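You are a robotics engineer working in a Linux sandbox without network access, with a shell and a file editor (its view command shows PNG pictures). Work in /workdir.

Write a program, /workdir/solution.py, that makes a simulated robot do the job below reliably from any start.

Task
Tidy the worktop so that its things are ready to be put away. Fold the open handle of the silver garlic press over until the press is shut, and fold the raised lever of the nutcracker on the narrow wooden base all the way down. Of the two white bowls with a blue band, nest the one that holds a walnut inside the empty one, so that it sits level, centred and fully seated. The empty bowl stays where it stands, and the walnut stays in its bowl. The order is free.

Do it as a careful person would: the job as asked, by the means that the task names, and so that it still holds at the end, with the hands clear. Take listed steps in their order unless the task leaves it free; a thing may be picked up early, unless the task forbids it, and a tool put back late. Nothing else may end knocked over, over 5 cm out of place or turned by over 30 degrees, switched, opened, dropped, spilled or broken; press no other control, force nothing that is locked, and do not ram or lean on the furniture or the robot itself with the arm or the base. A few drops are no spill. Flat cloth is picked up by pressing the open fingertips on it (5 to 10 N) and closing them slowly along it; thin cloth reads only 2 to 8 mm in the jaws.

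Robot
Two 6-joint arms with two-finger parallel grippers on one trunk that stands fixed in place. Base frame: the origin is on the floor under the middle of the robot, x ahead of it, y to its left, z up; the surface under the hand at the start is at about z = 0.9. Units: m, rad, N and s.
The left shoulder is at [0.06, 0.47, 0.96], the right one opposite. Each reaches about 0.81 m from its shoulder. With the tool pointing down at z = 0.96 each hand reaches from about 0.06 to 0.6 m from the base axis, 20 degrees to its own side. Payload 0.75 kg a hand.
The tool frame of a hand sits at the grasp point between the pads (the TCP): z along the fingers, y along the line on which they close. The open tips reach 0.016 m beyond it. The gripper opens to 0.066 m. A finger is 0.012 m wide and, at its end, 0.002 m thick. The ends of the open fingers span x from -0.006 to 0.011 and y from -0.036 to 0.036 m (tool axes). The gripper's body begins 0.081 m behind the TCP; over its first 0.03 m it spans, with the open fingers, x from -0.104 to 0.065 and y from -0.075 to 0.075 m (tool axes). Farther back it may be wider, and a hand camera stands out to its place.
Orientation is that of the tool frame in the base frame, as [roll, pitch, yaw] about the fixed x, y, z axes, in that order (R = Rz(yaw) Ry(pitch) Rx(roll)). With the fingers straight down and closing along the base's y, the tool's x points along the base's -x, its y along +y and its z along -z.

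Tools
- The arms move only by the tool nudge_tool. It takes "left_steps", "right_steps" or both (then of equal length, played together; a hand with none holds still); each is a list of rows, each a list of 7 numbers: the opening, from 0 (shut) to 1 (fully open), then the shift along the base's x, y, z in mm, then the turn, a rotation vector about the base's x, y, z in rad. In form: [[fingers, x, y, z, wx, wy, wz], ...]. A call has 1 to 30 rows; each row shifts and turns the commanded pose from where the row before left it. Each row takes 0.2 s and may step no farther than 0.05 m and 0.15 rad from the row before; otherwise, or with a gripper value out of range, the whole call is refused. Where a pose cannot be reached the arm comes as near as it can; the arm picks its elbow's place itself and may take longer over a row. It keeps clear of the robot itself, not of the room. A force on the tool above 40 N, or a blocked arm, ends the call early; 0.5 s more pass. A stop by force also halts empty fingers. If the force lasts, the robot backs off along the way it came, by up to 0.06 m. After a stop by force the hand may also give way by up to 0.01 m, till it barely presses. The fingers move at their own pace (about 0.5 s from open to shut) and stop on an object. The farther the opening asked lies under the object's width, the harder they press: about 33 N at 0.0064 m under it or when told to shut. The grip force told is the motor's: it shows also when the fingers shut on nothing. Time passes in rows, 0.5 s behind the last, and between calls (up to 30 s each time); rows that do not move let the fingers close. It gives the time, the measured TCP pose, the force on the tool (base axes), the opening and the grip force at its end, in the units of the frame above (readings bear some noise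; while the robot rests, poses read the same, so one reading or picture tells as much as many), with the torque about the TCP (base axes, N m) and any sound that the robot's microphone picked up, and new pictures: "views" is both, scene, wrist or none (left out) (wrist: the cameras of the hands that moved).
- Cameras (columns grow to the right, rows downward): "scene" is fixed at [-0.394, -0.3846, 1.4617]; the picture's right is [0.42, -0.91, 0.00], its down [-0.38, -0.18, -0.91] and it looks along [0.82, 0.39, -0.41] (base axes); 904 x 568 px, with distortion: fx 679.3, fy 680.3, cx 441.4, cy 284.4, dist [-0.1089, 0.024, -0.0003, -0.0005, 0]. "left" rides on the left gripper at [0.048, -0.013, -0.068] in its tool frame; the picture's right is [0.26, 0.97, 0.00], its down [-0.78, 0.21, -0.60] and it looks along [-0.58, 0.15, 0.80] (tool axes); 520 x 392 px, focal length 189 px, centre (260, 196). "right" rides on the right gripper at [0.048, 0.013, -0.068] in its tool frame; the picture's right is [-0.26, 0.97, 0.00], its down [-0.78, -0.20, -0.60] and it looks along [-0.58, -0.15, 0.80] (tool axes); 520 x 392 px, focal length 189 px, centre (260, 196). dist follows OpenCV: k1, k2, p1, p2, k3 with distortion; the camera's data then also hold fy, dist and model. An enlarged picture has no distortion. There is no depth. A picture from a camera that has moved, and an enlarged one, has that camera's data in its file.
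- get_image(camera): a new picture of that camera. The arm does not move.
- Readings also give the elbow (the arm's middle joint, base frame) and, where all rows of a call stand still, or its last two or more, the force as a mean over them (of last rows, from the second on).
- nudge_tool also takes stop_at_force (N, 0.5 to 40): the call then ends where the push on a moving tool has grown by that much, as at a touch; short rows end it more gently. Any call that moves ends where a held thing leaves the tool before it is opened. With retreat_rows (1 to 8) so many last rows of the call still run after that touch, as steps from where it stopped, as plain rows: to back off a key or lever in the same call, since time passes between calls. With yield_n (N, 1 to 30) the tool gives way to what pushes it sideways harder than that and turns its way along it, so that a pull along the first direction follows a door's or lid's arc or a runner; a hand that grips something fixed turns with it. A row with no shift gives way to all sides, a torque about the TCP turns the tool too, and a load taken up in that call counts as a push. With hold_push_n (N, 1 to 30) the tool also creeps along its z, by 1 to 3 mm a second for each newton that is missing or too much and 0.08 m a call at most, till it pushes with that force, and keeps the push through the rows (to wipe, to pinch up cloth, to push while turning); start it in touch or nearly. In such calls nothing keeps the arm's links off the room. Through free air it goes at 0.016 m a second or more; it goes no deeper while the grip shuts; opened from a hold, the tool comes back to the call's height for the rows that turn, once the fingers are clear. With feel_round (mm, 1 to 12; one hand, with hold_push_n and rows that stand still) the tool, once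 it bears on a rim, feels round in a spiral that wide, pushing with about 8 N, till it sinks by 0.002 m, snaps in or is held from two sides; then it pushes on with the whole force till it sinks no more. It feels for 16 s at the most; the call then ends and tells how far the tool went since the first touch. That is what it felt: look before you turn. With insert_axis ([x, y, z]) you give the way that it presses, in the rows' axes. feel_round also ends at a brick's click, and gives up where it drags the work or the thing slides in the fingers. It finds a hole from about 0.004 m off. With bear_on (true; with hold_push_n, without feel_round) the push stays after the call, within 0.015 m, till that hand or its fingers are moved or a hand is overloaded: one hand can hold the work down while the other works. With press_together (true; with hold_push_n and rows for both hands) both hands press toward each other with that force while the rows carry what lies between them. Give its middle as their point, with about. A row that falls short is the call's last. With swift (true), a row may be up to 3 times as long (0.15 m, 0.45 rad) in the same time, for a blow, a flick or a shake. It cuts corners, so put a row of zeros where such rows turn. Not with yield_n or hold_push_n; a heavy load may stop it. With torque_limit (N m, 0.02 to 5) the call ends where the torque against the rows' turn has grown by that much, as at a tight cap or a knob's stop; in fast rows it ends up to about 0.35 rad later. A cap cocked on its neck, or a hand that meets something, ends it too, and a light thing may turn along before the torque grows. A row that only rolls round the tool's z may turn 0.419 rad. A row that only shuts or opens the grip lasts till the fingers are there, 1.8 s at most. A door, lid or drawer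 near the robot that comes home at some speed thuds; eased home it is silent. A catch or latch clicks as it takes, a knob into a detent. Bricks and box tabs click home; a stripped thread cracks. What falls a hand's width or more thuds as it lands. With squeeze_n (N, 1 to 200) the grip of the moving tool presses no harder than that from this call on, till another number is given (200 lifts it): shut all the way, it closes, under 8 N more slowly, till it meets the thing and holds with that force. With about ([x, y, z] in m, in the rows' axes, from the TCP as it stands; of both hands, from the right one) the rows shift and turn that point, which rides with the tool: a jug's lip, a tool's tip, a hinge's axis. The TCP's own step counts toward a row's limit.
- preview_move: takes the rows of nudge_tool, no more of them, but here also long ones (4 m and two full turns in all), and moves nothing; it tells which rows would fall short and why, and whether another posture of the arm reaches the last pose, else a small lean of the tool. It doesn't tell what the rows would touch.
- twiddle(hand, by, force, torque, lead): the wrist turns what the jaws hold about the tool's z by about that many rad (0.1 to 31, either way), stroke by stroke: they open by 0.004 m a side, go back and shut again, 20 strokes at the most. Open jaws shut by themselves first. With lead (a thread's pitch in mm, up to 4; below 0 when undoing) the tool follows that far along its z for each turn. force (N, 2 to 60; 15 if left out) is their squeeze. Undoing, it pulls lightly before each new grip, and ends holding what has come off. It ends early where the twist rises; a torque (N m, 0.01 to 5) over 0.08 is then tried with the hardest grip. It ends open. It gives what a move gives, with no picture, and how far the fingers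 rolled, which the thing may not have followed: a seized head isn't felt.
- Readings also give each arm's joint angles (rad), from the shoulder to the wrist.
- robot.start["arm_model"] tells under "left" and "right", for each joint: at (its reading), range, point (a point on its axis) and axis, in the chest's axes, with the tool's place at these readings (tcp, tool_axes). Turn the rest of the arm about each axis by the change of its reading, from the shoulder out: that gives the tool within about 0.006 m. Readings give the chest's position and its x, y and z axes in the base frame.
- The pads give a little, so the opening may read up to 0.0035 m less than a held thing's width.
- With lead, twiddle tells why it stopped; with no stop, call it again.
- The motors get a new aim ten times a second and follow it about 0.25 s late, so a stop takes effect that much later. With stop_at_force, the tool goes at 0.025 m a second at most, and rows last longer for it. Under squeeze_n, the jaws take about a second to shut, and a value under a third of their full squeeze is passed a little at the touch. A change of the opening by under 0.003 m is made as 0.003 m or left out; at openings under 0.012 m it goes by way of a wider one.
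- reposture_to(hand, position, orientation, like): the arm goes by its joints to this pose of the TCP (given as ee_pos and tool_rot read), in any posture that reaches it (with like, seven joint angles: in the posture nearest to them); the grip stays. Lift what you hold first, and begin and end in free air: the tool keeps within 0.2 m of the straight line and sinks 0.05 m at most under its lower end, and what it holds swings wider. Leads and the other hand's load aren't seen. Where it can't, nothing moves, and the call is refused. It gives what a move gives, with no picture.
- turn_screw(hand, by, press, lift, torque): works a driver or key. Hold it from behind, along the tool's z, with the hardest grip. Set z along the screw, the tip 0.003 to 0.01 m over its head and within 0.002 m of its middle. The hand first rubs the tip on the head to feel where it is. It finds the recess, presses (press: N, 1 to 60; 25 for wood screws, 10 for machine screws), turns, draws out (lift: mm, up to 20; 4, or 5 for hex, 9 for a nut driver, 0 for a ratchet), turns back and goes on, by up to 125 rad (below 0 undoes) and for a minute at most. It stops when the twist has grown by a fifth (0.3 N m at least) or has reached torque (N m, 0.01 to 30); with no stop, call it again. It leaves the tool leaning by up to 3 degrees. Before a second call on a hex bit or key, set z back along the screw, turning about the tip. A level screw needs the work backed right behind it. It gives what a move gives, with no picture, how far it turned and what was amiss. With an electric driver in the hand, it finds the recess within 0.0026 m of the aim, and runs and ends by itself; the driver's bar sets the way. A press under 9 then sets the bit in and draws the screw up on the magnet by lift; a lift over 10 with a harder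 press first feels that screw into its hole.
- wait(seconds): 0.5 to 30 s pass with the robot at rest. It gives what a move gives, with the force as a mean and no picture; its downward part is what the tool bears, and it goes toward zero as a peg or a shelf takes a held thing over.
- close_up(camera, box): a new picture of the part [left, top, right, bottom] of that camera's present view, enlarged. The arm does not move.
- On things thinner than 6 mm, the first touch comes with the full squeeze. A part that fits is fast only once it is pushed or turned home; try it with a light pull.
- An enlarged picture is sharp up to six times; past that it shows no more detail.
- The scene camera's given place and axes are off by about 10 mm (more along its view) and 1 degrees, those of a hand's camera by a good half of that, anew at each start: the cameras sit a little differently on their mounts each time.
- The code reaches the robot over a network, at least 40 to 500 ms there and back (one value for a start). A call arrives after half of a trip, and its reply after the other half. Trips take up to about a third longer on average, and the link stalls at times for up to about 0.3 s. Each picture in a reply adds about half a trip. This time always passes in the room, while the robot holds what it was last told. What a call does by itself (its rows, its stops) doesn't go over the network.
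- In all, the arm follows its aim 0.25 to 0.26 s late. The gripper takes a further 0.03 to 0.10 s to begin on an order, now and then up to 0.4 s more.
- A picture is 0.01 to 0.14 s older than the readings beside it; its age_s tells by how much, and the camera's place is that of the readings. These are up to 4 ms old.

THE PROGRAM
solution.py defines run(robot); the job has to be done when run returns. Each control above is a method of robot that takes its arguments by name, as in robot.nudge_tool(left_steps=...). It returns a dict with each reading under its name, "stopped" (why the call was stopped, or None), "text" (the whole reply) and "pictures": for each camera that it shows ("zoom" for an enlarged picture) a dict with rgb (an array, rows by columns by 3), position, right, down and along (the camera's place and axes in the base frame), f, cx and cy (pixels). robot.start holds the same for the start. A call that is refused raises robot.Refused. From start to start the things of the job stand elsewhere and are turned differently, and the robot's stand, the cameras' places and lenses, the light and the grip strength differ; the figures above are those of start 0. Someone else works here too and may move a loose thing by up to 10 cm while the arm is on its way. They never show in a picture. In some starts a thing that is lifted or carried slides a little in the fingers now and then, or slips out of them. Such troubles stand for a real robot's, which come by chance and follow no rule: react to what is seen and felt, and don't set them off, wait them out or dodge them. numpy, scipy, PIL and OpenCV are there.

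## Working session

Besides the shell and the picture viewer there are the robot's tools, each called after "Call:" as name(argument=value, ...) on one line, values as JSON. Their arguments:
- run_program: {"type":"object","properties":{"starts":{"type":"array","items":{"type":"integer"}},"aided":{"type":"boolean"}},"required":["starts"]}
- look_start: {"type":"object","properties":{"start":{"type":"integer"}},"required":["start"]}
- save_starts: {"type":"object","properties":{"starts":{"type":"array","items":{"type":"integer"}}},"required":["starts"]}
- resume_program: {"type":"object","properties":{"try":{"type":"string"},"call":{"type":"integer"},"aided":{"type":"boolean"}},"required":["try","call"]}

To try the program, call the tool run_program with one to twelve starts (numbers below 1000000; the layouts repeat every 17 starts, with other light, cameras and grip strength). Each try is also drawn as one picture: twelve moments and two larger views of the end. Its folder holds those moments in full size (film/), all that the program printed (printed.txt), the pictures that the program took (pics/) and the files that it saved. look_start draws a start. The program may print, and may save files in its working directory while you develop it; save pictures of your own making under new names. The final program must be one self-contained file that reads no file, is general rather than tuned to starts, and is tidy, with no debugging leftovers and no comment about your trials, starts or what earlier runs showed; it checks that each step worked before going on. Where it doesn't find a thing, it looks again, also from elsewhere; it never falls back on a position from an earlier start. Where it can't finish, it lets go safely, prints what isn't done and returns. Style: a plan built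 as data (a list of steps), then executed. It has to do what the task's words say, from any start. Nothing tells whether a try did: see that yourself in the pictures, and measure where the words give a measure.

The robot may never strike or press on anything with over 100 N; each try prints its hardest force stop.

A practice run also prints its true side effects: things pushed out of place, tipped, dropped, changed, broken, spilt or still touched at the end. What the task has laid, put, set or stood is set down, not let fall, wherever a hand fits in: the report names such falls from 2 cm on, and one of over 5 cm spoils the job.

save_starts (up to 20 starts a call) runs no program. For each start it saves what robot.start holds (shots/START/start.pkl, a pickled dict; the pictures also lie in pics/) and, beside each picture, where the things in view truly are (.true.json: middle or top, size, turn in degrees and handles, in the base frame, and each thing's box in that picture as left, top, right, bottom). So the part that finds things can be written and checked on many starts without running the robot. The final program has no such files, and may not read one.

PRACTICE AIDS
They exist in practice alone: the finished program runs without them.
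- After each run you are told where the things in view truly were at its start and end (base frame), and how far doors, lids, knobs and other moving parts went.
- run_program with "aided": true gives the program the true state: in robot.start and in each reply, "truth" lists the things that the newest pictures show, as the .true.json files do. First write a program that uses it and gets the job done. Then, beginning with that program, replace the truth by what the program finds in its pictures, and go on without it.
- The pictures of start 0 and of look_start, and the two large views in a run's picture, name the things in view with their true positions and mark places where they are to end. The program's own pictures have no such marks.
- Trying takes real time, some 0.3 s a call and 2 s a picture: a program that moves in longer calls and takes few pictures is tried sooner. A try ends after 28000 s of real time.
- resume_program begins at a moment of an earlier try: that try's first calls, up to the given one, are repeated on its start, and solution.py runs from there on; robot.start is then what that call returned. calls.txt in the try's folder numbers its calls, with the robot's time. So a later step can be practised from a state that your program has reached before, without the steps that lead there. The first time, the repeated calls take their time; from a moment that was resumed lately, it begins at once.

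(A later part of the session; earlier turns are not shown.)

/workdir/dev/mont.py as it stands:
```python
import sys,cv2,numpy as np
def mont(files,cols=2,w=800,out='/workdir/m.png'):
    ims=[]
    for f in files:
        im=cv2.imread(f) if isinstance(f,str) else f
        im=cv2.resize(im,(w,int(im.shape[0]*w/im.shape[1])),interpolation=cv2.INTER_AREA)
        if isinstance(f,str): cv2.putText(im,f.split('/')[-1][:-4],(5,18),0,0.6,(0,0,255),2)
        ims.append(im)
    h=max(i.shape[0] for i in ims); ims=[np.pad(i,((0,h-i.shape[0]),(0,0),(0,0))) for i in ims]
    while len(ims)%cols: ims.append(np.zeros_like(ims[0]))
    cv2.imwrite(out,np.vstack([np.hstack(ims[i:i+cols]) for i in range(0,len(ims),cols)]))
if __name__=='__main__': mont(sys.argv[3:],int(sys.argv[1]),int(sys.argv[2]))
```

```bash
cd /workdir; cat dev/p4_job.py
```

```text
from p3_move import *  # build: drop


# ---------------------------------------------------------------- the worktop as the robot knows it

class Worktop:
    """The arms, the things of the job, and the ways of looking at them."""

    # Poses near the robot from which each hand surveys the worktop: x, y to its own side, z,
    # then the turn toward the middle and the forward tilt in degrees.
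    SURVEY = [(0.32, 0.36, 1.15, 25, 15), (0.33, 0.24, 1.11, 65, 5), (0.37, 0.2, 1.15, 45, 35),
              (0.39, 0.12, 1.16, 0, 35), (0.35, 0.18, 1.13, -20, 5)]
    AREA = (0.15, -0.6), (0.85, 0.6)

    def __init__(self, robot):
        self.robot = robot
        self.arms = [Arm(robot, "left"), Arm(robot, "right")]
        self.grain = GrainMap(self.arms)
        self.nutcracker, self.press = Nutcracker(), Press()
        self.full, self.empty = Bowl("bowl with the walnut"), Bowl("empty bowl")
        self.things = [self.nutcracker, self.press, self.full, self.empty]

    def balls(self, *left_out):
        return np.vstack([np.zeros((0, 4))] + [thing.balls() for thing in self.things
                                               if thing.state is not None and thing not in left_out])

    def picture(self, arm):
        return self.robot.get_image(camera=arm.side)["pictures"][arm.side]

    def view(self, arm):
        """A new view from an empty hand, which also sharpens that arm's calibration."""
        picture = self.picture(arm)
        self.grain.add(arm, picture)
        self.grain.solve()
        return arm.view(picture)

    def park(self, arm):
        if np.linalg.norm(arm.pose[:3, 3] - arm.home[:3, 3]) > 0.05:
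            travel(arm, arm.home, self.balls())

    def go(self, arm, target):
        """Take an empty hand to a pose, with the other one out of its way."""
        for other in self.arms:
            if other is not arm:
                self.park(other)
        travel(arm, target, self.balls())

    def survey(self):
        """Calibrate both arms and find the things."""
        shots = []
        for arm in self.arms:
            side = np.sign(arm.shoulder[1])
            own = [(self.picture(arm), arm.joints)]
            for x, y, z, inward, tilt in self.SURVEY:
                axes = turn(-side * np.radians(inward) * UP) @ turn([0, -np.radians(tilt), 0]) @ np.diag([-1, 1, -1])
                self.go(arm, pose([x, side * y, z], axes))
                own.append((self.picture(arm), arm.joints))
            place_hand_camera(arm, [picture for picture, _ in own])
            if sum(self.grain.add(arm, *shot) for shot in own) < 4:
                raise Setback(f"the {arm.side} camera shows too little of the worktop")
            self.grain.solve()
            shots += [(arm, *shot) for shot in own]
        views = [arm.view(picture, joints) for arm, picture, joints in shots]
        for thing in (self.nutcracker, self.press):
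            thing.state = recognise(thing, views, *self.AREA, thing.YAWS, [thing.RAISED])[0]
        bowls = recognise(self.full, views, *self.AREA, Bowl.YAWS, [0])[:2]
        self.empty.state, self.full.state = sorted(bowls, key=lambda state: walnut_share(views, state))

    def relocate(self, thing, view):
        """Find a thing anew near where it was."""
        found = recognise(thing, [view], thing.state[:2] - 0.13, thing.state[:2] + 0.13, *thing.likely())
        if found:
            thing.state = found[0]
        return bool(found)

    def look(self, arm, thing, sights):
        """Look at a thing from about one of these directions, and from elsewhere if it is not made out."""
        poses, merits = viewpoints(arm, thing.balls()[:, :3], self.balls(), sights)
        for _ in range(min(3, len(poses))):
            target = poses[merits.argmax()]
            self.go(arm, target)
            view = self.view(arm)
            if self.relocate(thing, view):
                return view
            merits -= np.linalg.norm(poses[:, :3, 3] - target[:3, 3], axis=1) < 0.08
        raise Setback(f"the {thing.name} is not where it was")


def recognise(thing, views, low, high, yaws, settings):
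    """States at which the views bear out both the thing's marks and its outline, the best first."""
    found = []
    for score, state in search(thing, views, low, high, yaws, settings):
        if score > 0.35:
            state, share = refine(thing, views, state)
            log(f"   {thing.name} score {score:.2f} share {share:.2f}", state)
            if share > 0.5:
                found.append((score + share, state))
    return [state for _, state in sorted(found, key=lambda entry: -entry[0])]


def walnut_share(views, bowl):
    """How much of the bowl's bottom looks brown, in the view that shows it best."""
    spots = bowl[:3] + np.vstack([circle(radius, -0.045, 8) for radius in (0.006, 0.016, 0.026)])
    shares = [0.0]
    for view in views:
        at_rim = spots + (view.origin - spots) * 0.045 / (view.origin[2] - spots[:, 2:])
        seen = view.shows(spots) & (np.linalg.norm(at_rim - bowl[:3], axis=1) < 0.06)
        shares.append(np.mean(seen * sample(view.materials["brown"], view.project(spots))))
    return max(shares)


# ---------------------------------------------------------------- folding a handle

def plan_fold(top, thing):
    """The arm and the tool poses that carry the handle round its hinge, pinched by its sides."""
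    angles = np.linspace(thing.state[3], thing.DOWN + thing.LET_GO, int((thing.state[3] - thing.DOWN) / 0.08) + 3)
    shares = np.linspace(0, 1, len(angles))
    handles = np.array([thing.frames([*thing.state[:3], angle])[1] for angle in angles])
    first, last, side, radius, sense = (values[:, None] for values in grid(
        np.radians(np.arange(0, 171, 10)), np.radians(np.arange(40, 141, 10)), thing.GRIP_SIDES, thing.GRIP_RADII, [1, -1]))
    slants = first + (last - first) * shares - angles
    along = -np.stack([np.cos(side) * np.cos(slants), np.sin(side) + 0 * slants, np.cos(side) * np.sin(slants)], -1)
    closing = np.cross([1, 0, 0], along) if side.any() else np.array([0, 1, 0])
    depths = np.interp(shares, [0.8, 1], [thing.GRIP_DEPTH, -0.003])[:, None]
    ways = handles @ tool_pose(radius[..., None] * [1, 0, 0] + depths * along, along, sense[..., None] * closing)
    ways = np.concatenate([ways[:, :1] @ pose([0, 0, -STAND_OFF]), ways, ways[:, -1:] @ pose([0, 0, -0.06])], 1)
    penalty = (0.15 * np.abs(slants[:, -1] - slants[:, 0]) + 8 * (radius.max() - radius[:, 0])
               + 10 * (np.abs(slants).max(1) > 2) + 0.5 * np.abs(slants[:, -1] - 1.5))

    def gap(arm, some):
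        steps = np.linspace(0, len(angles) - 1, 7).astype(int)
        own = [clearance(arm, some[:, k + 1], thing.balls([*thing.state[:3], angles[k]]), HAND_BODY) for k in steps]
        others = clearance(arm, some[:, [0, *steps + 1, -1]], top.balls(thing), hand_boxes(0.04)).min(1)
        return np.min([*own, others + 0.01], 0)

    plan = best_way(top, ways, penalty, gap)
    if plan is None:
        raise Setback(f"neither arm can swing the {thing.name}'s handle")
    return plan[0], ways[plan[1]]


def best_way(top, ways, penalty, gap):
    """The arm and the index of the way that is best within reach and clear of things, or None."""
    best, merit = None, -5
    for arm in top.arms:
        ease = way_ease(arm, ways)
        order = np.argsort(penalty - ease)
        order = order[ease[order] > 0]
        for first in range(0, len(order), 50):
            some = order[first:first + 50]
            if ease[some[0]] - penalty[some[0]] <= merit:
                break
            gaps = gap(arm, ways[some])
            merits = np.where(gaps > 0.012, ease[some] - penalty[some] - 30 * np.maximum(0.03 - gaps, 0), -np.inf)
            if merits.max() > merit:
                best, merit = (arm, some[merits.argmax()], ease[some[merits.argmax()]], gaps[merits.argmax()]), merits.max()
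    return best


def way_ease(arm, ways):
    """The least ease along each way; below 0 also where a joint would have to jump."""
    jumps = np.abs(np.diff(arm.inverse(ways), axis=-2)).max((-1, -2))
    return np.minimum(arm.ease(ways).min(-1), 4 * (1 - jumps))


STAND_OFF = 0.07


def fold(top, thing):
    arm, _ = plan_fold(top, thing)
    across = heading(thing.state[2] + np.pi / 2)
    sights = [across - UP, -across - UP]
    top.look(arm, thing, sights)
    arm, way = plan_fold(top, thing)
    log(arm.side, way[1][:3, 2:].T, way[-2][:3, 2:].T)
    top.go(arm, way[0])
    arm.settle(way[0], 0.004)
    view = top.view(arm)
    log("pre", refine(thing, [view], thing.state), thing.state)
    arm.follow([way[1]])
    arm.settle(way[1])
    view = top.view(arm)
    log("at", refine(thing, [view], thing.state), thing.state)
    arm.grip(0, thing.SQUEEZE)
    log("width", arm.width)
    trace = []
    for k, target in enumerate(way[2:-1]):
        arm.track([target])
        shift, rotation = step_between(arm.pose, target)
        trace.append((round(np.linalg.norm(shift) * 1000), round(arm.width * 1000, 1)))
    log(trace)
    top.picture(arm)
    arm.grip((arm.width + 0.008) / FULL_OPENING)
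    arm.follow([way[-1]], 0.2)
    arm.grip(1)
    thing.state[3] = thing.DOWN
    top.look(arm, thing, sights)
    log("end", np.degrees(thing.state[3]))


# ---------------------------------------------------------------- nesting the bowls

NEST_RISE = 0.02


def rim_grasps(azimuth, slant):
    """Tool poses, in a bowl's axes, that pinch its rim; slanted along the rim, the camera is on the low side."""
    outward = heading(azimuth)
    normal = outward * np.cos(BowlWall.LEAN) - UP * np.sin(BowlWall.LEAN)
    down = -UP * np.cos(BowlWall.LEAN) - outward * np.sin(BowlWall.LEAN)
    along = down * np.cos(slant)[..., None] + np.cross(UP, outward) * np.sin(slant)[..., None]
    pinch = 0.068 * outward + down * (0.007 - 0.003 * np.abs(np.sin(slant)))[..., None]
    return tool_pose(pinch - 0.008 * along, along, -np.sign(slant)[..., None] * normal)


def carry_places(start, end, balls):
    """Places of the rim's middle on a low way from start to end, lifted only over what is in between."""
    count = int(np.linalg.norm((end - start)[:2]) / 0.02) + 2
    places = np.linspace(start, end, count)
    places[:, 2] = TOP + BowlWall.HEIGHT + 0.025
    wall = BowlWall().balls()
    for place in places:
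        while (np.linalg.norm((place + wall[:, :3])[:, None] - balls[:, :3], axis=-1)
               - wall[:, 3:] - balls[:, 3]).min() < 0.014:
            place[2] += 0.005
    apart = np.linalg.norm(places[:, None, :2] - places[:, :2], axis=-1)
    places[:, 2] = (places[:, 2] - 0.8 * apart).max(1)
    return places


def plan_carry(top, goal, slants):
    """The arm, its grasp in the bowl's axes, and the bowl's poses on the way to above the goal."""
    start = top.full.state[:3]
    places = carry_places(start, goal, top.balls(top.full))
    first, swing, slant = grid(np.radians(np.arange(0, 360, 10)), np.radians(np.arange(-90, 91, 15)), slants)
    grasps = rim_grasps(first, slant)
    shares = np.concatenate([[0], np.linspace(0, 1, len(places)), [1]])
    bowls = pose(np.vstack([start, places, goal]), turn(np.outer(swing, shares)[..., None] * UP))
    ways = bowls @ grasps[:, None]
    ways = np.concatenate([ways[:, :1] @ pose([0, 0, -STAND_OFF]), ways, ways[:, -1:] @ pose([0, 0, -0.05])], 1)
    penalty = 0.1 * np.abs(swing) + 1.2 * np.abs(slant)

    def gap(arm, some):
        return np.minimum(clearance(arm, some, top.balls(top.full, top.empty), hand_boxes(0.035)),
                          clearance(arm, some, top.empty.balls(), HAND_BODY)).min(1)

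    plan = best_way(top, ways, penalty, gap)
    k = plan and plan[1]
    return plan and (plan[0], grasps[k], bowls[k, 1:-1], (*plan[2:], np.degrees([first[k], swing[k], slant[k]])))


SLANTS = np.radians([-60, -45, -30, -15, 15, 30, 45, 60])


def held_bowl(top, arm, grasp):
    """The grasp as the hand's camera shows it."""
    view = arm.view(top.picture(arm))
    expected = arm.pose @ np.linalg.inv(grasp)
    tilt = np.cross(UP, expected[:3, 2])
    state, share = refine(top.full, [view], np.append(expected[:3, 3], tilt[:2]), [0.003, 0.003, 0.003, 0.05, 0.05])
    log("held", state, (state[:3] - expected[:3, 3]) * 1000, np.degrees(state[3:] - tilt[:2]), share, arm.width,
        "empty", *refine(top.empty, [view], top.empty.state, [0.01, 0.01, 0.002, 0.001, 0.001]))
    top.full.state = state
    seen = pose(state[:3], turn(np.cross(expected[:3, 2], top.full.frames(state)[0][:3, 2])) @ expected[:3, :3])
    return np.linalg.inv(seen) @ arm.pose


def nest(top):
    arm = plan_carry(top, top.empty.state[:3] + NEST_RISE * UP, SLANTS)[0]
    for bowl in (top.empty, top.full):
        top.look(arm, bowl, [unit(bowl.state[:3] - arm.shoulder) - UP])
    goal = top.empty.state[:3] + NEST_RISE * UP
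    arm, grasp, way, info = plan_carry(top, goal, SLANTS)
    log(arm.side, info)
    pick = pose(top.full.state[:3]) @ grasp
    top.go(arm, pick @ pose([0, 0, -STAND_OFF]))
    arm.settle(pick @ pose([0, 0, -STAND_OFF]), 0.004)
    log("pre", *refine(top.full, [top.view(arm)], top.full.state), top.full.state)
    arm.grip(0.5)
    arm.follow([pick])
    arm.settle(pick)
    log("at", *refine(top.full, [top.view(arm)], top.full.state), top.full.state)
    arm.grip(0)
    grasp = held_bowl(top, arm, grasp)
    arm.track([way[0] @ grasp])
    arm.settle(way[0] @ grasp, 0.004)
    grasp = held_bowl(top, arm, grasp)
    for k, target in enumerate(way[1:]):
        arm.track([target @ grasp])
        if k % 4 == 3:
            grasp = held_bowl(top, arm, grasp)
    for rise in (0.06, 0.04, 0.025, 0.012, 0.006, 0.0):
        target = pose(goal + rise * UP, way[-1][:3, :3]) @ grasp
        arm.track([target])
        if rise > 0.005:
            arm.settle(target, 0.002)
        log(rise, step_between(arm.pose, target)[0] * 1000, arm.reply[arm.side + "_contact_force"])
        grasp = held_bowl(top, arm, grasp)
    arm.grip(0.25)
    held_bowl(top, arm, grasp)
    arm.follow([arm.pose @ pose([0, 0, -0.05])], 0.2)
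    arm.grip(1)
    poses, merits = viewpoints(arm, top.full.balls()[:, :3], top.balls(), [unit(goal - arm.shoulder) - 0.5 * UP])
    top.go(arm, poses[merits.argmax()])
    view = top.view(arm)
    log("final", *refine(top.full, [view], top.full.state), *refine(top.empty, [view], top.empty.state))


def log(*words):
    print(*words)
```

```bash
cd /workdir; ls runs/011_start104 runs/011_start104/pics runs/011_start104/film; cat runs/011_start104/log.txt; cat runs/011_start104/calls.txt | head -120
```

```text
runs/011_start104:
calls.txt
film
film.png
log.txt
pics
printed.txt
solution.py

runs/011_start104/film:
00_0s.png
01_17s.png
02_34s.png
03_60s.png
04_76s.png
05_95s.png
06_117s.png
07_143s.png
08_168s.png
09_192s.png
10_226s.png
11_259s.png

runs/011_start104/pics:
000_left.json
000_left.png
000_right.json
000_right.png
000_scene.json
000_scene.png
001_left.json
001_left.png
003_left.json
003_left.png
006_left.json
006_left.png
008_left.json
008_left.png
011_left.json
011_left.png
013_left.json
013_left.png
014_right.json
014_right.png
019_right.json
019_right.png
021_right.json
021_right.png
024_right.json
024_right.png
026_right.json
026_right.png
029_right.json
029_right.png
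032_right.json
032_right.png
038_right.json
038_right.png
045_right.json
045_right.png
074_right.json
074_right.png
080_right.json
080_right.png
084_left.json
084_left.png
088_left.json
088_left.png
095_left.json
095_left.png
122_right.json
122_right.png
124_right.json
124_right.png
128_right.json
128_right.png
132_right.json
132_right.png
134_right.json
134_right.png
137_right.json
137_right.png
143_right.json
143_right.png
148_right.json
148_right.png
154_right.json
154_right.png
159_right.json
159_right.png
161_right.json
161_right.png
168_right.json
168_right.png
171_right.json
171_right.png
177_right.json
177_right.png
181_right.json
181_right.png
183_right.json
183_right.png
185_right.json
185_right.png
190_right.json
190_right.png
   nutcracker score 0.88 share 0.81 [ 0.677 -0.266  3.129  1.383]
   nutcracker score 0.61 share 0.41 [ 0.735 -0.265  3.132  1.33 ]
   nutcracker score 0.61 share 0.60 [ 0.47  -0.263 -0.007  1.561]
   nutcracker score 0.55 share 0.41 [ 0.381 -0.263 -0.003  1.435]
   garlic press score 0.80 share 0.90 [0.437 0.102 1.558 2.622]
   garlic press score 0.56 share 0.43 [ 0.465 -0.015  5.132  2.745]
   garlic press score 0.48 share 0.41 [0.434 0.175 1.488 2.712]
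   garlic press score 0.46 share 0.22 [ 0.263 -0.028  4.828  2.618]
   bowl with the walnut score 0.89 share 0.93 [ 0.655 -0.053  0.971  0.001 -0.004]
   bowl with the walnut score 0.66 share 0.97 [ 0.371 -0.197  0.971 -0.008 -0.003]
   bowl with the walnut score 0.35 share 0.13 [ 0.221 -0.175  0.971 -0.017  0.002]
   nutcracker score 0.94 share 0.88 [ 0.679 -0.265  3.13   1.406]
   nutcracker score 0.85 share 0.44 [ 0.74  -0.266  3.131  0.112]
   nutcracker score 0.60 share 0.17 [ 0.667 -0.201  3.603  0.354]
   nutcracker score 0.59 share 0.09 [ 0.654 -0.353  2.533 -0.042]
right [[ 0.593  0.637 -0.492]
 [ 0.649 -0.262  1.157]] [[ 0.14   0.643 -0.753]
 [ 0.479 -0.265  0.949]]
pre (array([ 0.678, -0.264,  3.131,  1.407]), np.float64(0.782312925170068)) [ 0.679 -0.265  3.13   1.406]
at (array([ 0.679, -0.265,  3.126,  1.403]), np.float64(0.5486381322957199)) [ 0.679 -0.265  3.13   1.406]
width 0.0205
[(10, 20.5), (7, 21.2), (2, 21.4), (3, 22.0), (6, 21.8), (6, 21.8), (6, 21.6), (4, 21.6), (1, 21.4), (1, 21.6), (2, 21.8), (2, 21.8), (2, 21.6), (3, 21.4), (5, 21.2), (9, 20.5), (6, 20.3), (3, 20.3), (4, 20.3), (1, 20.5), (3, 20.7)]
   nutcracker score 0.79 share 0.63 [ 0.679 -0.266  3.154 -0.123]
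   nutcracker score 0.65 share 0.22 [ 0.744 -0.232  3.344 -0.193]
   nutcracker score 0.61 share 0.15 [ 0.663 -0.193  3.55  -0.138]
   nutcracker score 0.59 share 0.12 [ 0.67  -0.344  2.787  0.01 ]
end -7.034364362972395
   garlic press score 0.92 share 0.92 [0.441 0.103 1.565 2.629]
   garlic press score 0.65 share 0.48 [ 0.482 -0.023  1.894  0.014]
   garlic press score 0.57 share 0.41 [0.438 0.15  1.53  2.731]
   garlic press score 0.48 share 0.33 [0.428 0.235 1.101 2.427]
left [[-0.005 -0.766 -0.643]
 [ 0.44  -0.017  1.002]] [[-0.    -0.    -1.   ]
 [ 0.441  0.243  0.934]]
pre (array([0.438, 0.105, 1.56 , 2.63 ]), np.float64(0.6758620689655173)) [0.441 0.103 1.565 2.629]
at (array([0.436, 0.087, 1.613, 2.496]), np.float64(0.5161290322580645)) [0.441 0.103 1.565 2.629]
width 0.016
SETBACK stopped in row 2 (left hand): the held thing left the tool; the commanded pose is now the measured one
   empty bowl score 0.95 share 1.00 [ 0.656 -0.05   0.972  0.005 -0.001]
   bowl with the walnut score 0.89 share 0.98 [ 0.372 -0.197  0.972  0.009 -0.001]
right (np.float64(1.0), np.float64(0.024491461014205164), array([240.,  30.,  60.]))
pre [ 0.37  -0.195  0.972 -0.002  0.002] 0.819672131147541 [ 0.372 -0.197  0.972  0.009 -0.001]
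at [ 0.365 -0.191  0.972  0.013  0.01 ] 0.20689655172413793 [ 0.372 -0.197  0.972  0.009 -0.001]
held [ 0.372 -0.198  0.972  0.012 -0.064] [-0.925 -0.549  0.849] [ 0.848 -3.545] 0.5 0.0065 empty [ 0.656 -0.05   0.972  0.005 -0.001] 0.0
held [ 0.371 -0.197  0.991 -0.028  0.006] [-0.407  0.211 -0.362] [-0.935 -0.453] 0.2608695652173913 0.0065 empty [ 0.66  -0.071  0.972  0.005 -0.001] 0.3055555555555556
held [ 0.443 -0.16   0.995  0.009 -0.003] [ 0.372  0.789 -0.238] [ 0.424 -0.203] 0.25 0.0065 empty [ 0.656 -0.05   0.972  0.005 -0.001] 0.0
held [ 0.515 -0.122  1.013  0.013 -0.003] [ 0.867  1.854 -0.163] [ 0.847 -0.629] 0.25 0.0065 empty [ 0.656 -0.05   0.972  0.005 -0.001] 0.0
held [ 0.585 -0.09   1.059 -0.018  0.006] [-1.073 -2.476 -0.135] [-0.825  0.41 ] 0.2608695652173913 0.0054 empty [ 0.656 -0.05   0.972  0.005 -0.001] 0.0
held [ 0.656 -0.051  1.04  -0.013  0.001] [-0.415 -0.393 -0.075] [-0.683 -0.269] 0.22727272727272727 0.0054 empty [ 0.656 -0.05   0.972  0.005 -0.001] 0.27586206896551724
0.06 [-0.22  -0.958 -0.458] [-17.5, -14.1, -6.0]
held [ 0.656 -0.049  1.053 -0.001  0.006] [0.062 0.144 0.086] [0.03  0.129] 0.22727272727272727 0.0054 empty [ 0.657 -0.05   0.972  0.005 -0.001] 0.28
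0.04 [-0.844 -0.056  6.927] [-1.7, -0.9, -11.2]
held [ 0.657 -0.05   1.024 -0.023  0.002] [-0.438 -0.087 -0.077] [-0.766 -0.475] 0.17391304347826086 0.0054 empty [ 0.656 -0.05   0.972  0.005 -0.001] 0.24242424242424243
0.025 [-0.104 -0.269 -1.335] [28.6, 24.0, 0.4]
held [ 0.655 -0.051  1.019 -0.008 -0.007] [-0.551 -0.816 -0.088] [-0.719 -0.066] 0.19047619047619047 0.0054 empty [ 0.655 -0.05   0.973  0.005 -0.001] 0.2647058823529412
0.012 [ 1.302 -0.659 -9.78 ] [-8.5, -6.4, -2.9]
held [ 0.655 -0.049  1.014  0.023 -0.002] [ 0.417  0.64  -0.078] [0.97  0.353] 0.18181818181818182 0.0054 empty [ 0.654 -0.05   0.972  0.005 -0.001] 0.2647058823529412
0.006 [-0.36   0.213 -1.892] [-1.9, -1.7, 2.1]
held [ 0.654 -0.051  1.004  0.043 -0.034] [-2.925 -0.746  3.925] [ 2.025 -1.67 ] 0.0 0.0054 empty [ 0.653 -0.05   0.972  0.005 -0.001] 0.14285714285714285
0.0 [ 2.167  0.315 -4.135] [-22.7, -19.3, -3.3]
held [ 0.654 -0.051  0.997  0.008  0.004] [0. 0. 0.] [0. 0.] 0.0 0.0054 empty [ 0.655 -0.051  0.972  0.005 -0.001] 0.10810810810810811
held [ 0.655 -0.05   0.995  0.026  0.003] [ 0.265  0.849 -0.37 ] [ 1.051 -0.066] 0.16666666666666666 0.0164 empty [ 0.653 -0.051  0.972  0.005 -0.001] 0.13333333333333333
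final [ 0.656 -0.065  0.988  0.003 -0.   ] 0.9117647058823529 [ 0.656 -0.065  0.988  0.005  0.001] 0.9104477611940298
1 0.1 s get_image
2 2.3 s nudge_tool
3 2.4 s get_image
4 5.3 s nudge_tool
5 5.3 s get_image
6 8.2 s nudge_tool
7 8.3 s get_image
8 11.1 s nudge_tool
9 11.2 s get_image
10 14.1 s nudge_tool
11 14.1 s get_image
12 16.6 s get_image
13 19.9 s nudge_tool
14 22.1 s nudge_tool
15 22.1 s get_image
16 25.0 s nudge_tool
17 25.1 s get_image
18 27.9 s nudge_tool
19 28.0 s get_image
20 30.9 s nudge_tool
21 30.9 s get_image
22 33.8 s nudge_tool
23 33.9 s get_image
24 51.9 s nudge_tool
25 52.0 s get_image
26 60.3 s nudge_tool
27 64.8 s nudge_tool
28 65.8 s nudge_tool
29 65.8 s get_image
30 68.1 s nudge_tool
31 69.1 s nudge_tool
32 70.1 s nudge_tool
33 71.1 s nudge_tool
34 72.1 s nudge_tool
35 72.2 s get_image
36 76.5 s nudge_tool
37 77.8 s nudge_tool
38 79.2 s nudge_tool
39 80.8 s nudge_tool
40 82.4 s nudge_tool
41 84.0 s nudge_tool
42 85.6 s nudge_tool
43 87.2 s nudge_tool
44 88.8 s nudge_tool
45 90.4 s nudge_tool
46 92.0 s nudge_tool
47 93.6 s nudge_tool
48 95.0 s nudge_tool
49 96.4 s nudge_tool
50 97.8 s nudge_tool
51 99.2 s nudge_tool
52 100.8 s nudge_tool
53 102.0 s nudge_tool
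54 103.2 s nudge_tool
55 104.4 s nudge_tool
56 105.6 s nudge_tool
57 106.8 s nudge_tool
58 106.9 s get_image
59 107.9 s nudge_tool
60 110.1 s nudge_tool
61 111.1 s nudge_tool
62 116.7 s nudge_tool
63 116.7 s get_image
64 122.5 s nudge_tool
65 126.9 s nudge_tool
66 127.0 s get_image
67 135.0 s nudge_tool
68 136.2 s nudge_tool
69 136.2 s get_image
70 138.4 s nudge_tool
71 139.6 s nudge_tool
72 140.6 s nudge_tool
73 141.6 s nudge_tool
74 142.6 s nudge_tool
75 142.6 s get_image
76 148.0 s nudge_tool
77 149.2 s nudge_tool
78 150.4 s nudge_tool
79 151.3 s nudge_tool
80 152.3 s nudge_tool
81 153.3 s nudge_tool
82 154.3 s nudge_tool
83 155.5 s nudge_tool
84 156.5 s nudge_tool
85 157.7 s nudge_tool
86 158.7 s nudge_tool
87 159.9 s nudge_tool
88 160.9 s nudge_tool
89 162.1 s nudge_tool
90 163.1 s nudge_tool
91 165.1 s nudge_tool
92 166.3 s nudge_tool
93 167.7 s nudge_tool
94 168.4 s nudge_tool
95 169.8 s nudge_tool
96 175.3 s nudge_tool
97 180.1 s nudge_tool
98 180.2 s get_image
99 185.9 s nudge_tool
100 186.0 s get_image
101 192.0 s nudge_tool
102 193.0 s nudge_tool
103 193.1 s get_image
104 194.7 s nudge_tool
105 196.3 s nudge_tool
106 197.3 s nudge_tool
107 197.4 s get_image
108 198.9 s nudge_tool
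109 199.0 s get_image
110 200.6 s nudge_tool
111 201.7 s nudge_tool
112 201.8 s get_image
113 203.2 s nudge_tool
114 204.6 s nudge_tool
115 205.9 s nudge_tool
116 207.1 s nudge_tool
117 207.2 s get_image
118 208.6 s nudge_tool
119 209.8 s nudge_tool
120 210.9 s nudge_tool
```

View /workdir/runs/011_start104/film.png

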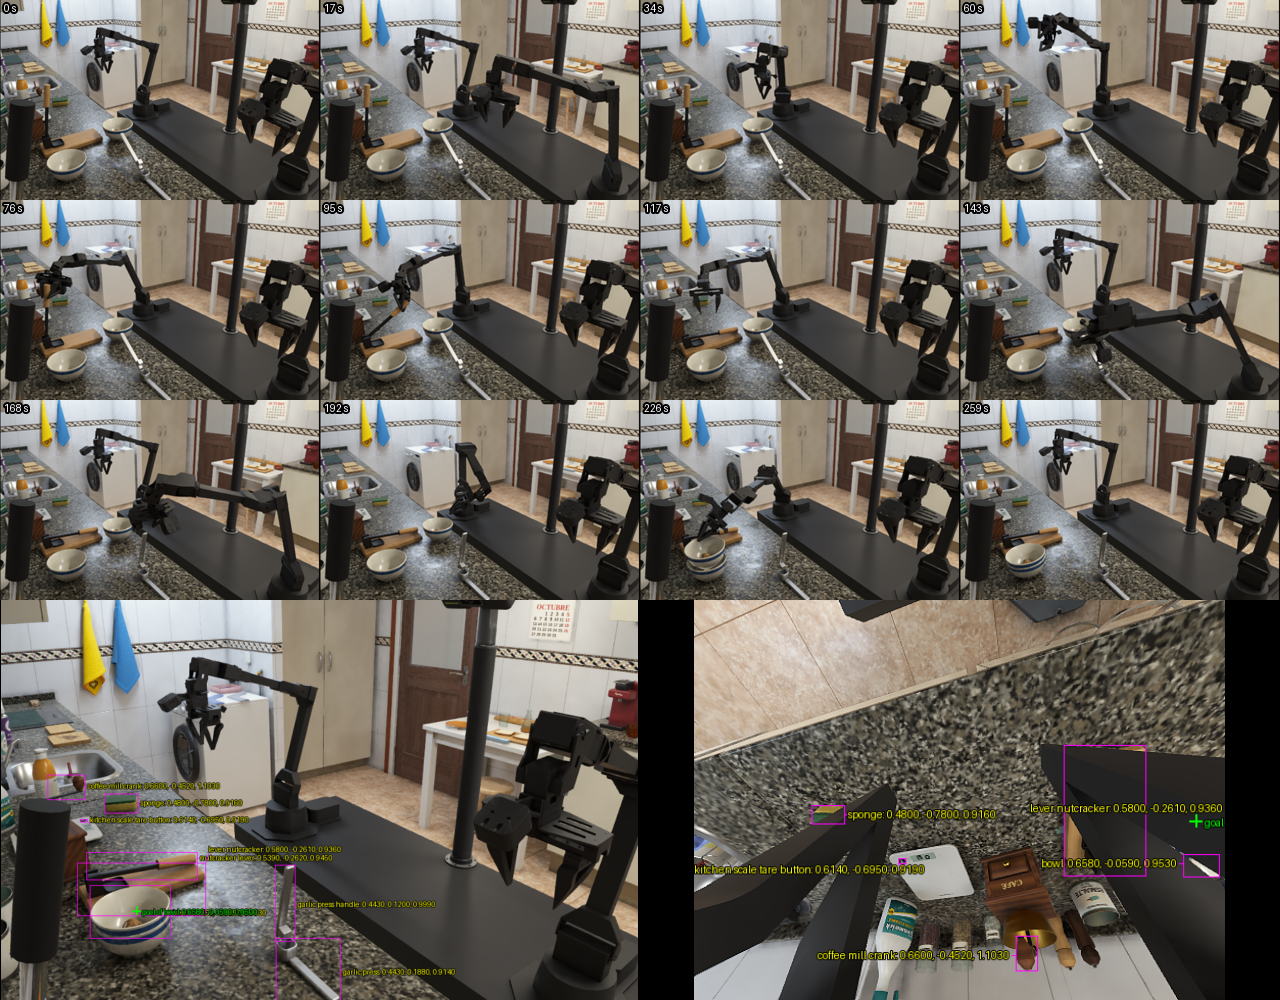

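```bash
cd /workdir; python3 dev/mont.py 3 1560 runs/011_start104/pics/084_left.png runs/011_start104/pics/088_left.png runs/011_start104/pics/095_left.png; cat runs/011_start107/log.txt | sed -n '/^left/,/SETBACK/p'
```

```text
left [[ 0.007 -0.5   -0.866]
 [ 0.397  0.026  1.004]] [[ 0.    -0.    -1.   ]
 [ 0.394  0.286  0.934]]
pre (array([0.395, 0.146, 1.574, 2.617]), np.float64(0.9655172413793104)) [0.396 0.146 1.585 2.618]
at (array([0.396, 0.136, 1.567, 2.59 ]), np.float64(0.75)) [0.396 0.146 1.585 2.618]
width 0.0156
SETBACK stopped in row 3 (left hand): the held thing left the tool; the commanded pose is now the measured one
```

View /workdir/m.png

```text
read_image /workdir/m.png failed: ret.returncode=1, ret.stderr=b'convert: the picture is 4680x1176 pixels; each side may be at most 4096\n'
```

```bash
cd /workdir; cat dev/mont.py; ls runs/011_start104/pics/*left.png | tail -4; python3 dev/mont.py 2 780 runs/011_start104/pics/084_left.png runs/011_start104/pics/088_left.png runs/011_start104/pics/095_left.png runs/011_start104/film/08_168s.png
```

```text
import sys,cv2,numpy as np
def mont(files,cols=2,w=800,out='/workdir/m.png'):
    ims=[]
    for f in files:
        im=cv2.imread(f) if isinstance(f,str) else f
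        im=cv2.resize(im,(w,int(im.shape[0]*w/im.shape[1])),interpolation=cv2.INTER_AREA)
        if isinstance(f,str): cv2.putText(im,f.split('/')[-1][:-4],(5,18),0,0.6,(0,0,255),2)
        ims.append(im)
    h=max(i.shape[0] for i in ims); ims=[np.pad(i,((0,h-i.shape[0]),(0,0),(0,0))) for i in ims]
    while len(ims)%cols: ims.append(np.zeros_like(ims[0]))
    cv2.imwrite(out,np.vstack([np.hstack(ims[i:i+cols]) for i in range(0,len(ims),cols)]))
if __name__=='__main__': mont(sys.argv[3:],int(sys.argv[1]),int(sys.argv[2]))
runs/011_start104/pics/013_left.png
runs/011_start104/pics/084_left.png
runs/011_start104/pics/088_left.png
runs/011_start104/pics/095_left.png
```

View /workdir/m.png

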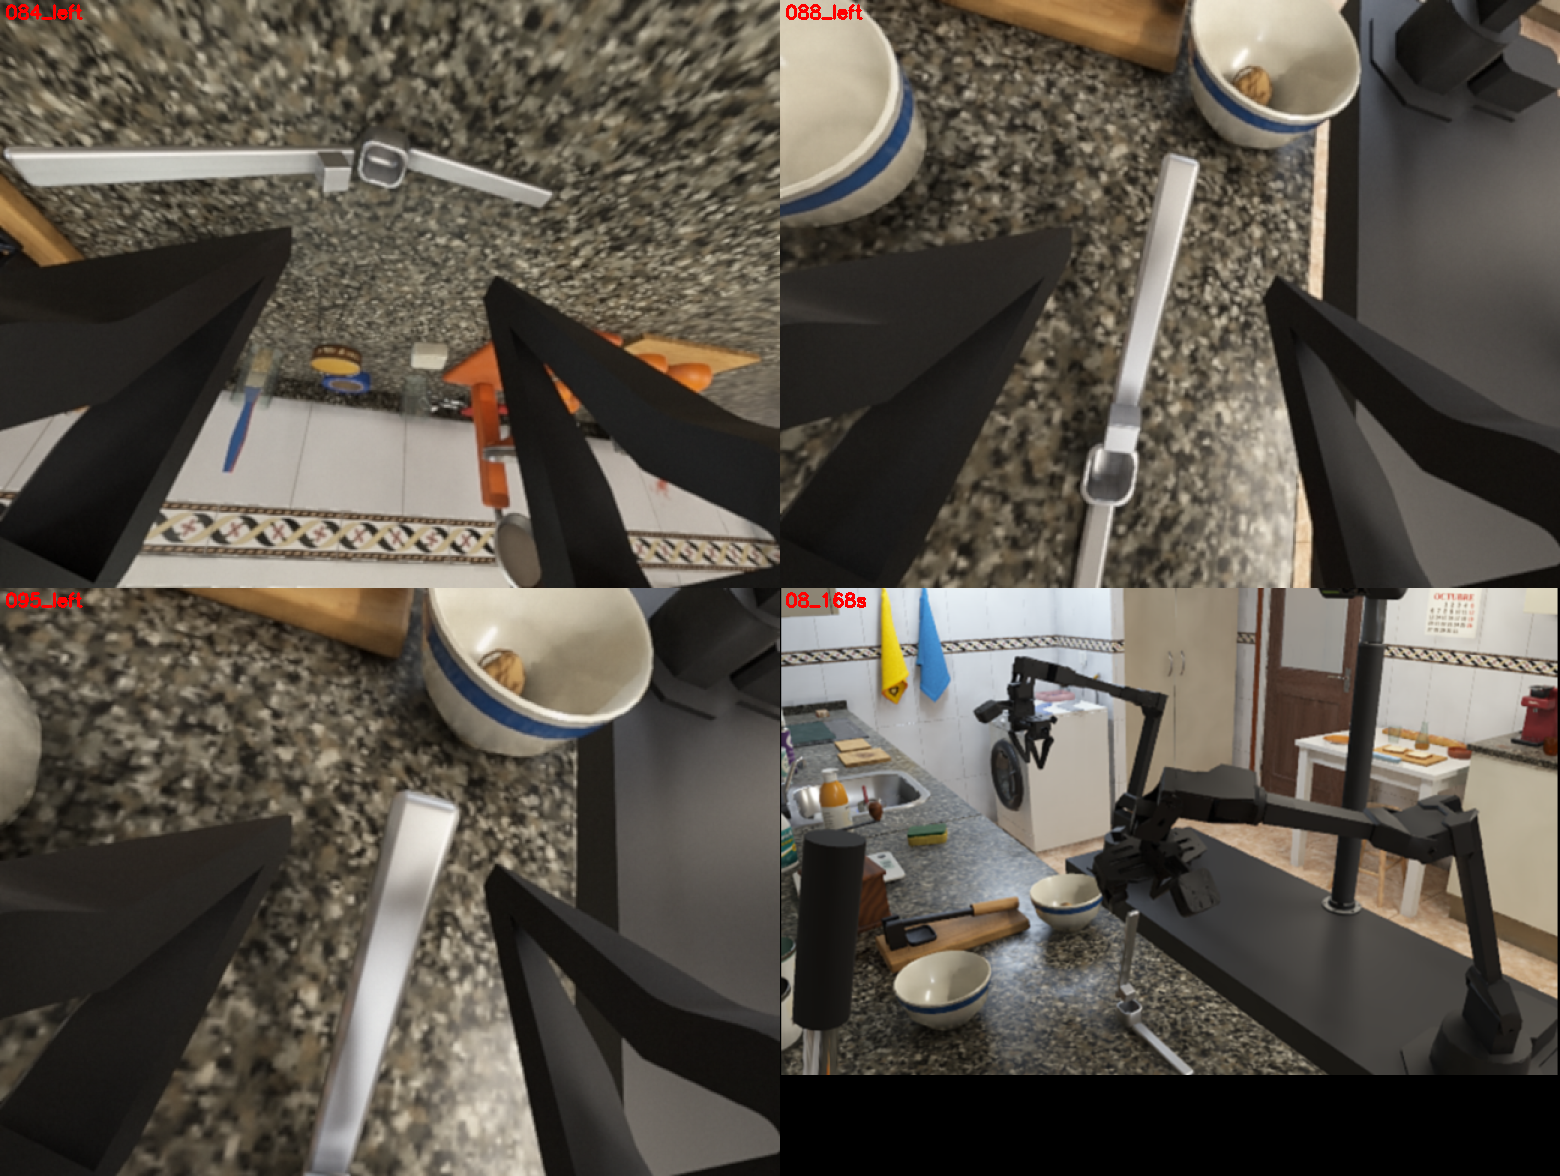

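```bash
cd /workdir; P=runs/011_start104/pics; python3 dev/mont.py 4 480 $P/128_right.png $P/132_right.png $P/134_right.png $P/137_right.png $P/148_right.png $P/154_right.png $P/159_right.png $P/161_right.png $P/171_right.png $P/181_right.png $P/185_right.png $P/190_right.png; python3 dev/plans.py
```

```text
0 r [ 0.38  0.64 -0.66] [ 0.13  0.64 -0.75] 1.00 | l [-0.   -0.77 -0.64] [-0.   -0.17 -0.98] 1.00 | ('r', array([1.  , 0.04]), array([210.,  45.,  45.])) 0.8
1 r [ 0.72  0.64 -0.26] [ 0.13  0.64 -0.75] 1.00 | l [-0.   -0.77 -0.64] [-0.   -0.34 -0.94] 0.16 | ('r', array([1.  , 0.04]), array([240.,  15.,  45.])) 0.5
2 r [ 0.66  0.64 -0.38] [ 0.13  0.64 -0.75] 1.00 | l [-0.   -0.64 -0.77] [-0.   -0.17 -0.98] 1.00 | ('r', array([1.  , 0.02]), array([240.,  30.,  60.])) 0.5
3 r [ 0.49  0.64 -0.59] [ 0.13  0.64 -0.75] 1.00 | l [-0.   -0.64 -0.77] [-0. -0. -1.] 0.98 | ('r', array([0.99, 0.04]), array([210., -15., -45.])) 0.6
4 r [ 0.59  0.64 -0.49] [ 0.13  0.64 -0.75] 0.98 | l [-0.   -0.77 -0.64] [-0. -0. -1.] 1.00 | ('r', array([1.  , 0.04]), array([240.,  15.,  45.])) 0.5
5 r [ 0.49  0.64 -0.59] [ 0.13  0.64 -0.75] 1.00 | l [-0.   -0.5  -0.87] [-0. -0. -1.] 1.00 | ('r', array([1.  , 0.05]), array([170.,   0., -30.])) 0.7
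6 r [ 0.66  0.64 -0.38] [ 0.13  0.64 -0.75] 0.82 | l [-0.   -0.34 -0.94] [-0. -0. -1.] 1.00 | ('l', array([0.79, 0.05]), array([160.,  15.,  15.])) 0.7
7 r [ 0.66  0.64 -0.38] [ 0.13  0.64 -0.75] 1.00 | l [-0.   -0.64 -0.77] [-0. -0. -1.] 1.00 | ('l', array([1.  , 0.04]), array([ 70.,  15., -45.])) 0.7
8 r [ 0.49  0.64 -0.59] [ 0.13  0.64 -0.75] 1.00 | l [-0.   -0.5  -0.87] [-0. -0. -1.] 1.00 | ('r', array([1.  , 0.05]), array([170.,   0., -30.])) 0.5
9 r [ 0.49  0.64 -0.59] [ 0.13  0.64 -0.75] 1.00 | l [-0.   -0.17 -0.98] [-0. -0. -1.] 1.00 | ('l', array([0.64, 0.04]), array([200.,   0.,  45.])) 0.6
10 r [ 0.72  0.64 -0.26] [ 0.13  0.64 -0.75] 1.00 | l [-0.   -0.77 -0.64] [-0.   -0.34 -0.94] 0.00 | ('r', array([0.94, 0.05]), array([260.,   0.,  30.])) 0.5
11 r [ 0.49  0.64 -0.59] [ 0.13  0.64 -0.75] 1.00 | l [-0.   -0.77 -0.64] [-0. -0. -1.] 1.00 | ('r', array([0.88, 0.05]), array([170.,   0., -30.])) 0.5
12 r [ 0.49  0.64 -0.59] [ 0.13  0.64 -0.75] 1.00 | l [-0.   -0.5  -0.87] [-0. -0. -1.] 1.00 | ('l', array([0.86, 0.05]), array([ 70.,   0., -30.])) 0.6
13 r [ 0.49  0.64 -0.59] [ 0.13  0.64 -0.75] 1.00 | l [-0.   -0.5  -0.87] [-0. -0. -1.] 1.00 | ('l', array([1.  , 0.04]), array([ 50.,   0., -45.])) 0.5
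14 r [ 0.59  0.64 -0.49] [ 0.13  0.64 -0.75] 1.00 | l [-0.   -0.5  -0.87] [-0. -0. -1.] 1.00 | ('l', array([1.  , 0.04]), array([180.,   0.,  45.])) 0.7
15 r [ 0.66  0.64 -0.38] [ 0.13  0.64 -0.75] 1.00 | l [-0.   -0.64 -0.77] [-0. -0. -1.] 1.00 | ('l', array([1.  , 0.04]), array([ 70.,   0., -45.])) 0.6
16 r [ 0.59  0.64 -0.49] [ 0.13  0.64 -0.75] 1.00 | l [-0.   -0.34 -0.94] [-0. -0. -1.] 1.00 | ('l', array([0.9 , 0.02]), array([ 90.,   0., -60.])) 0.7
```

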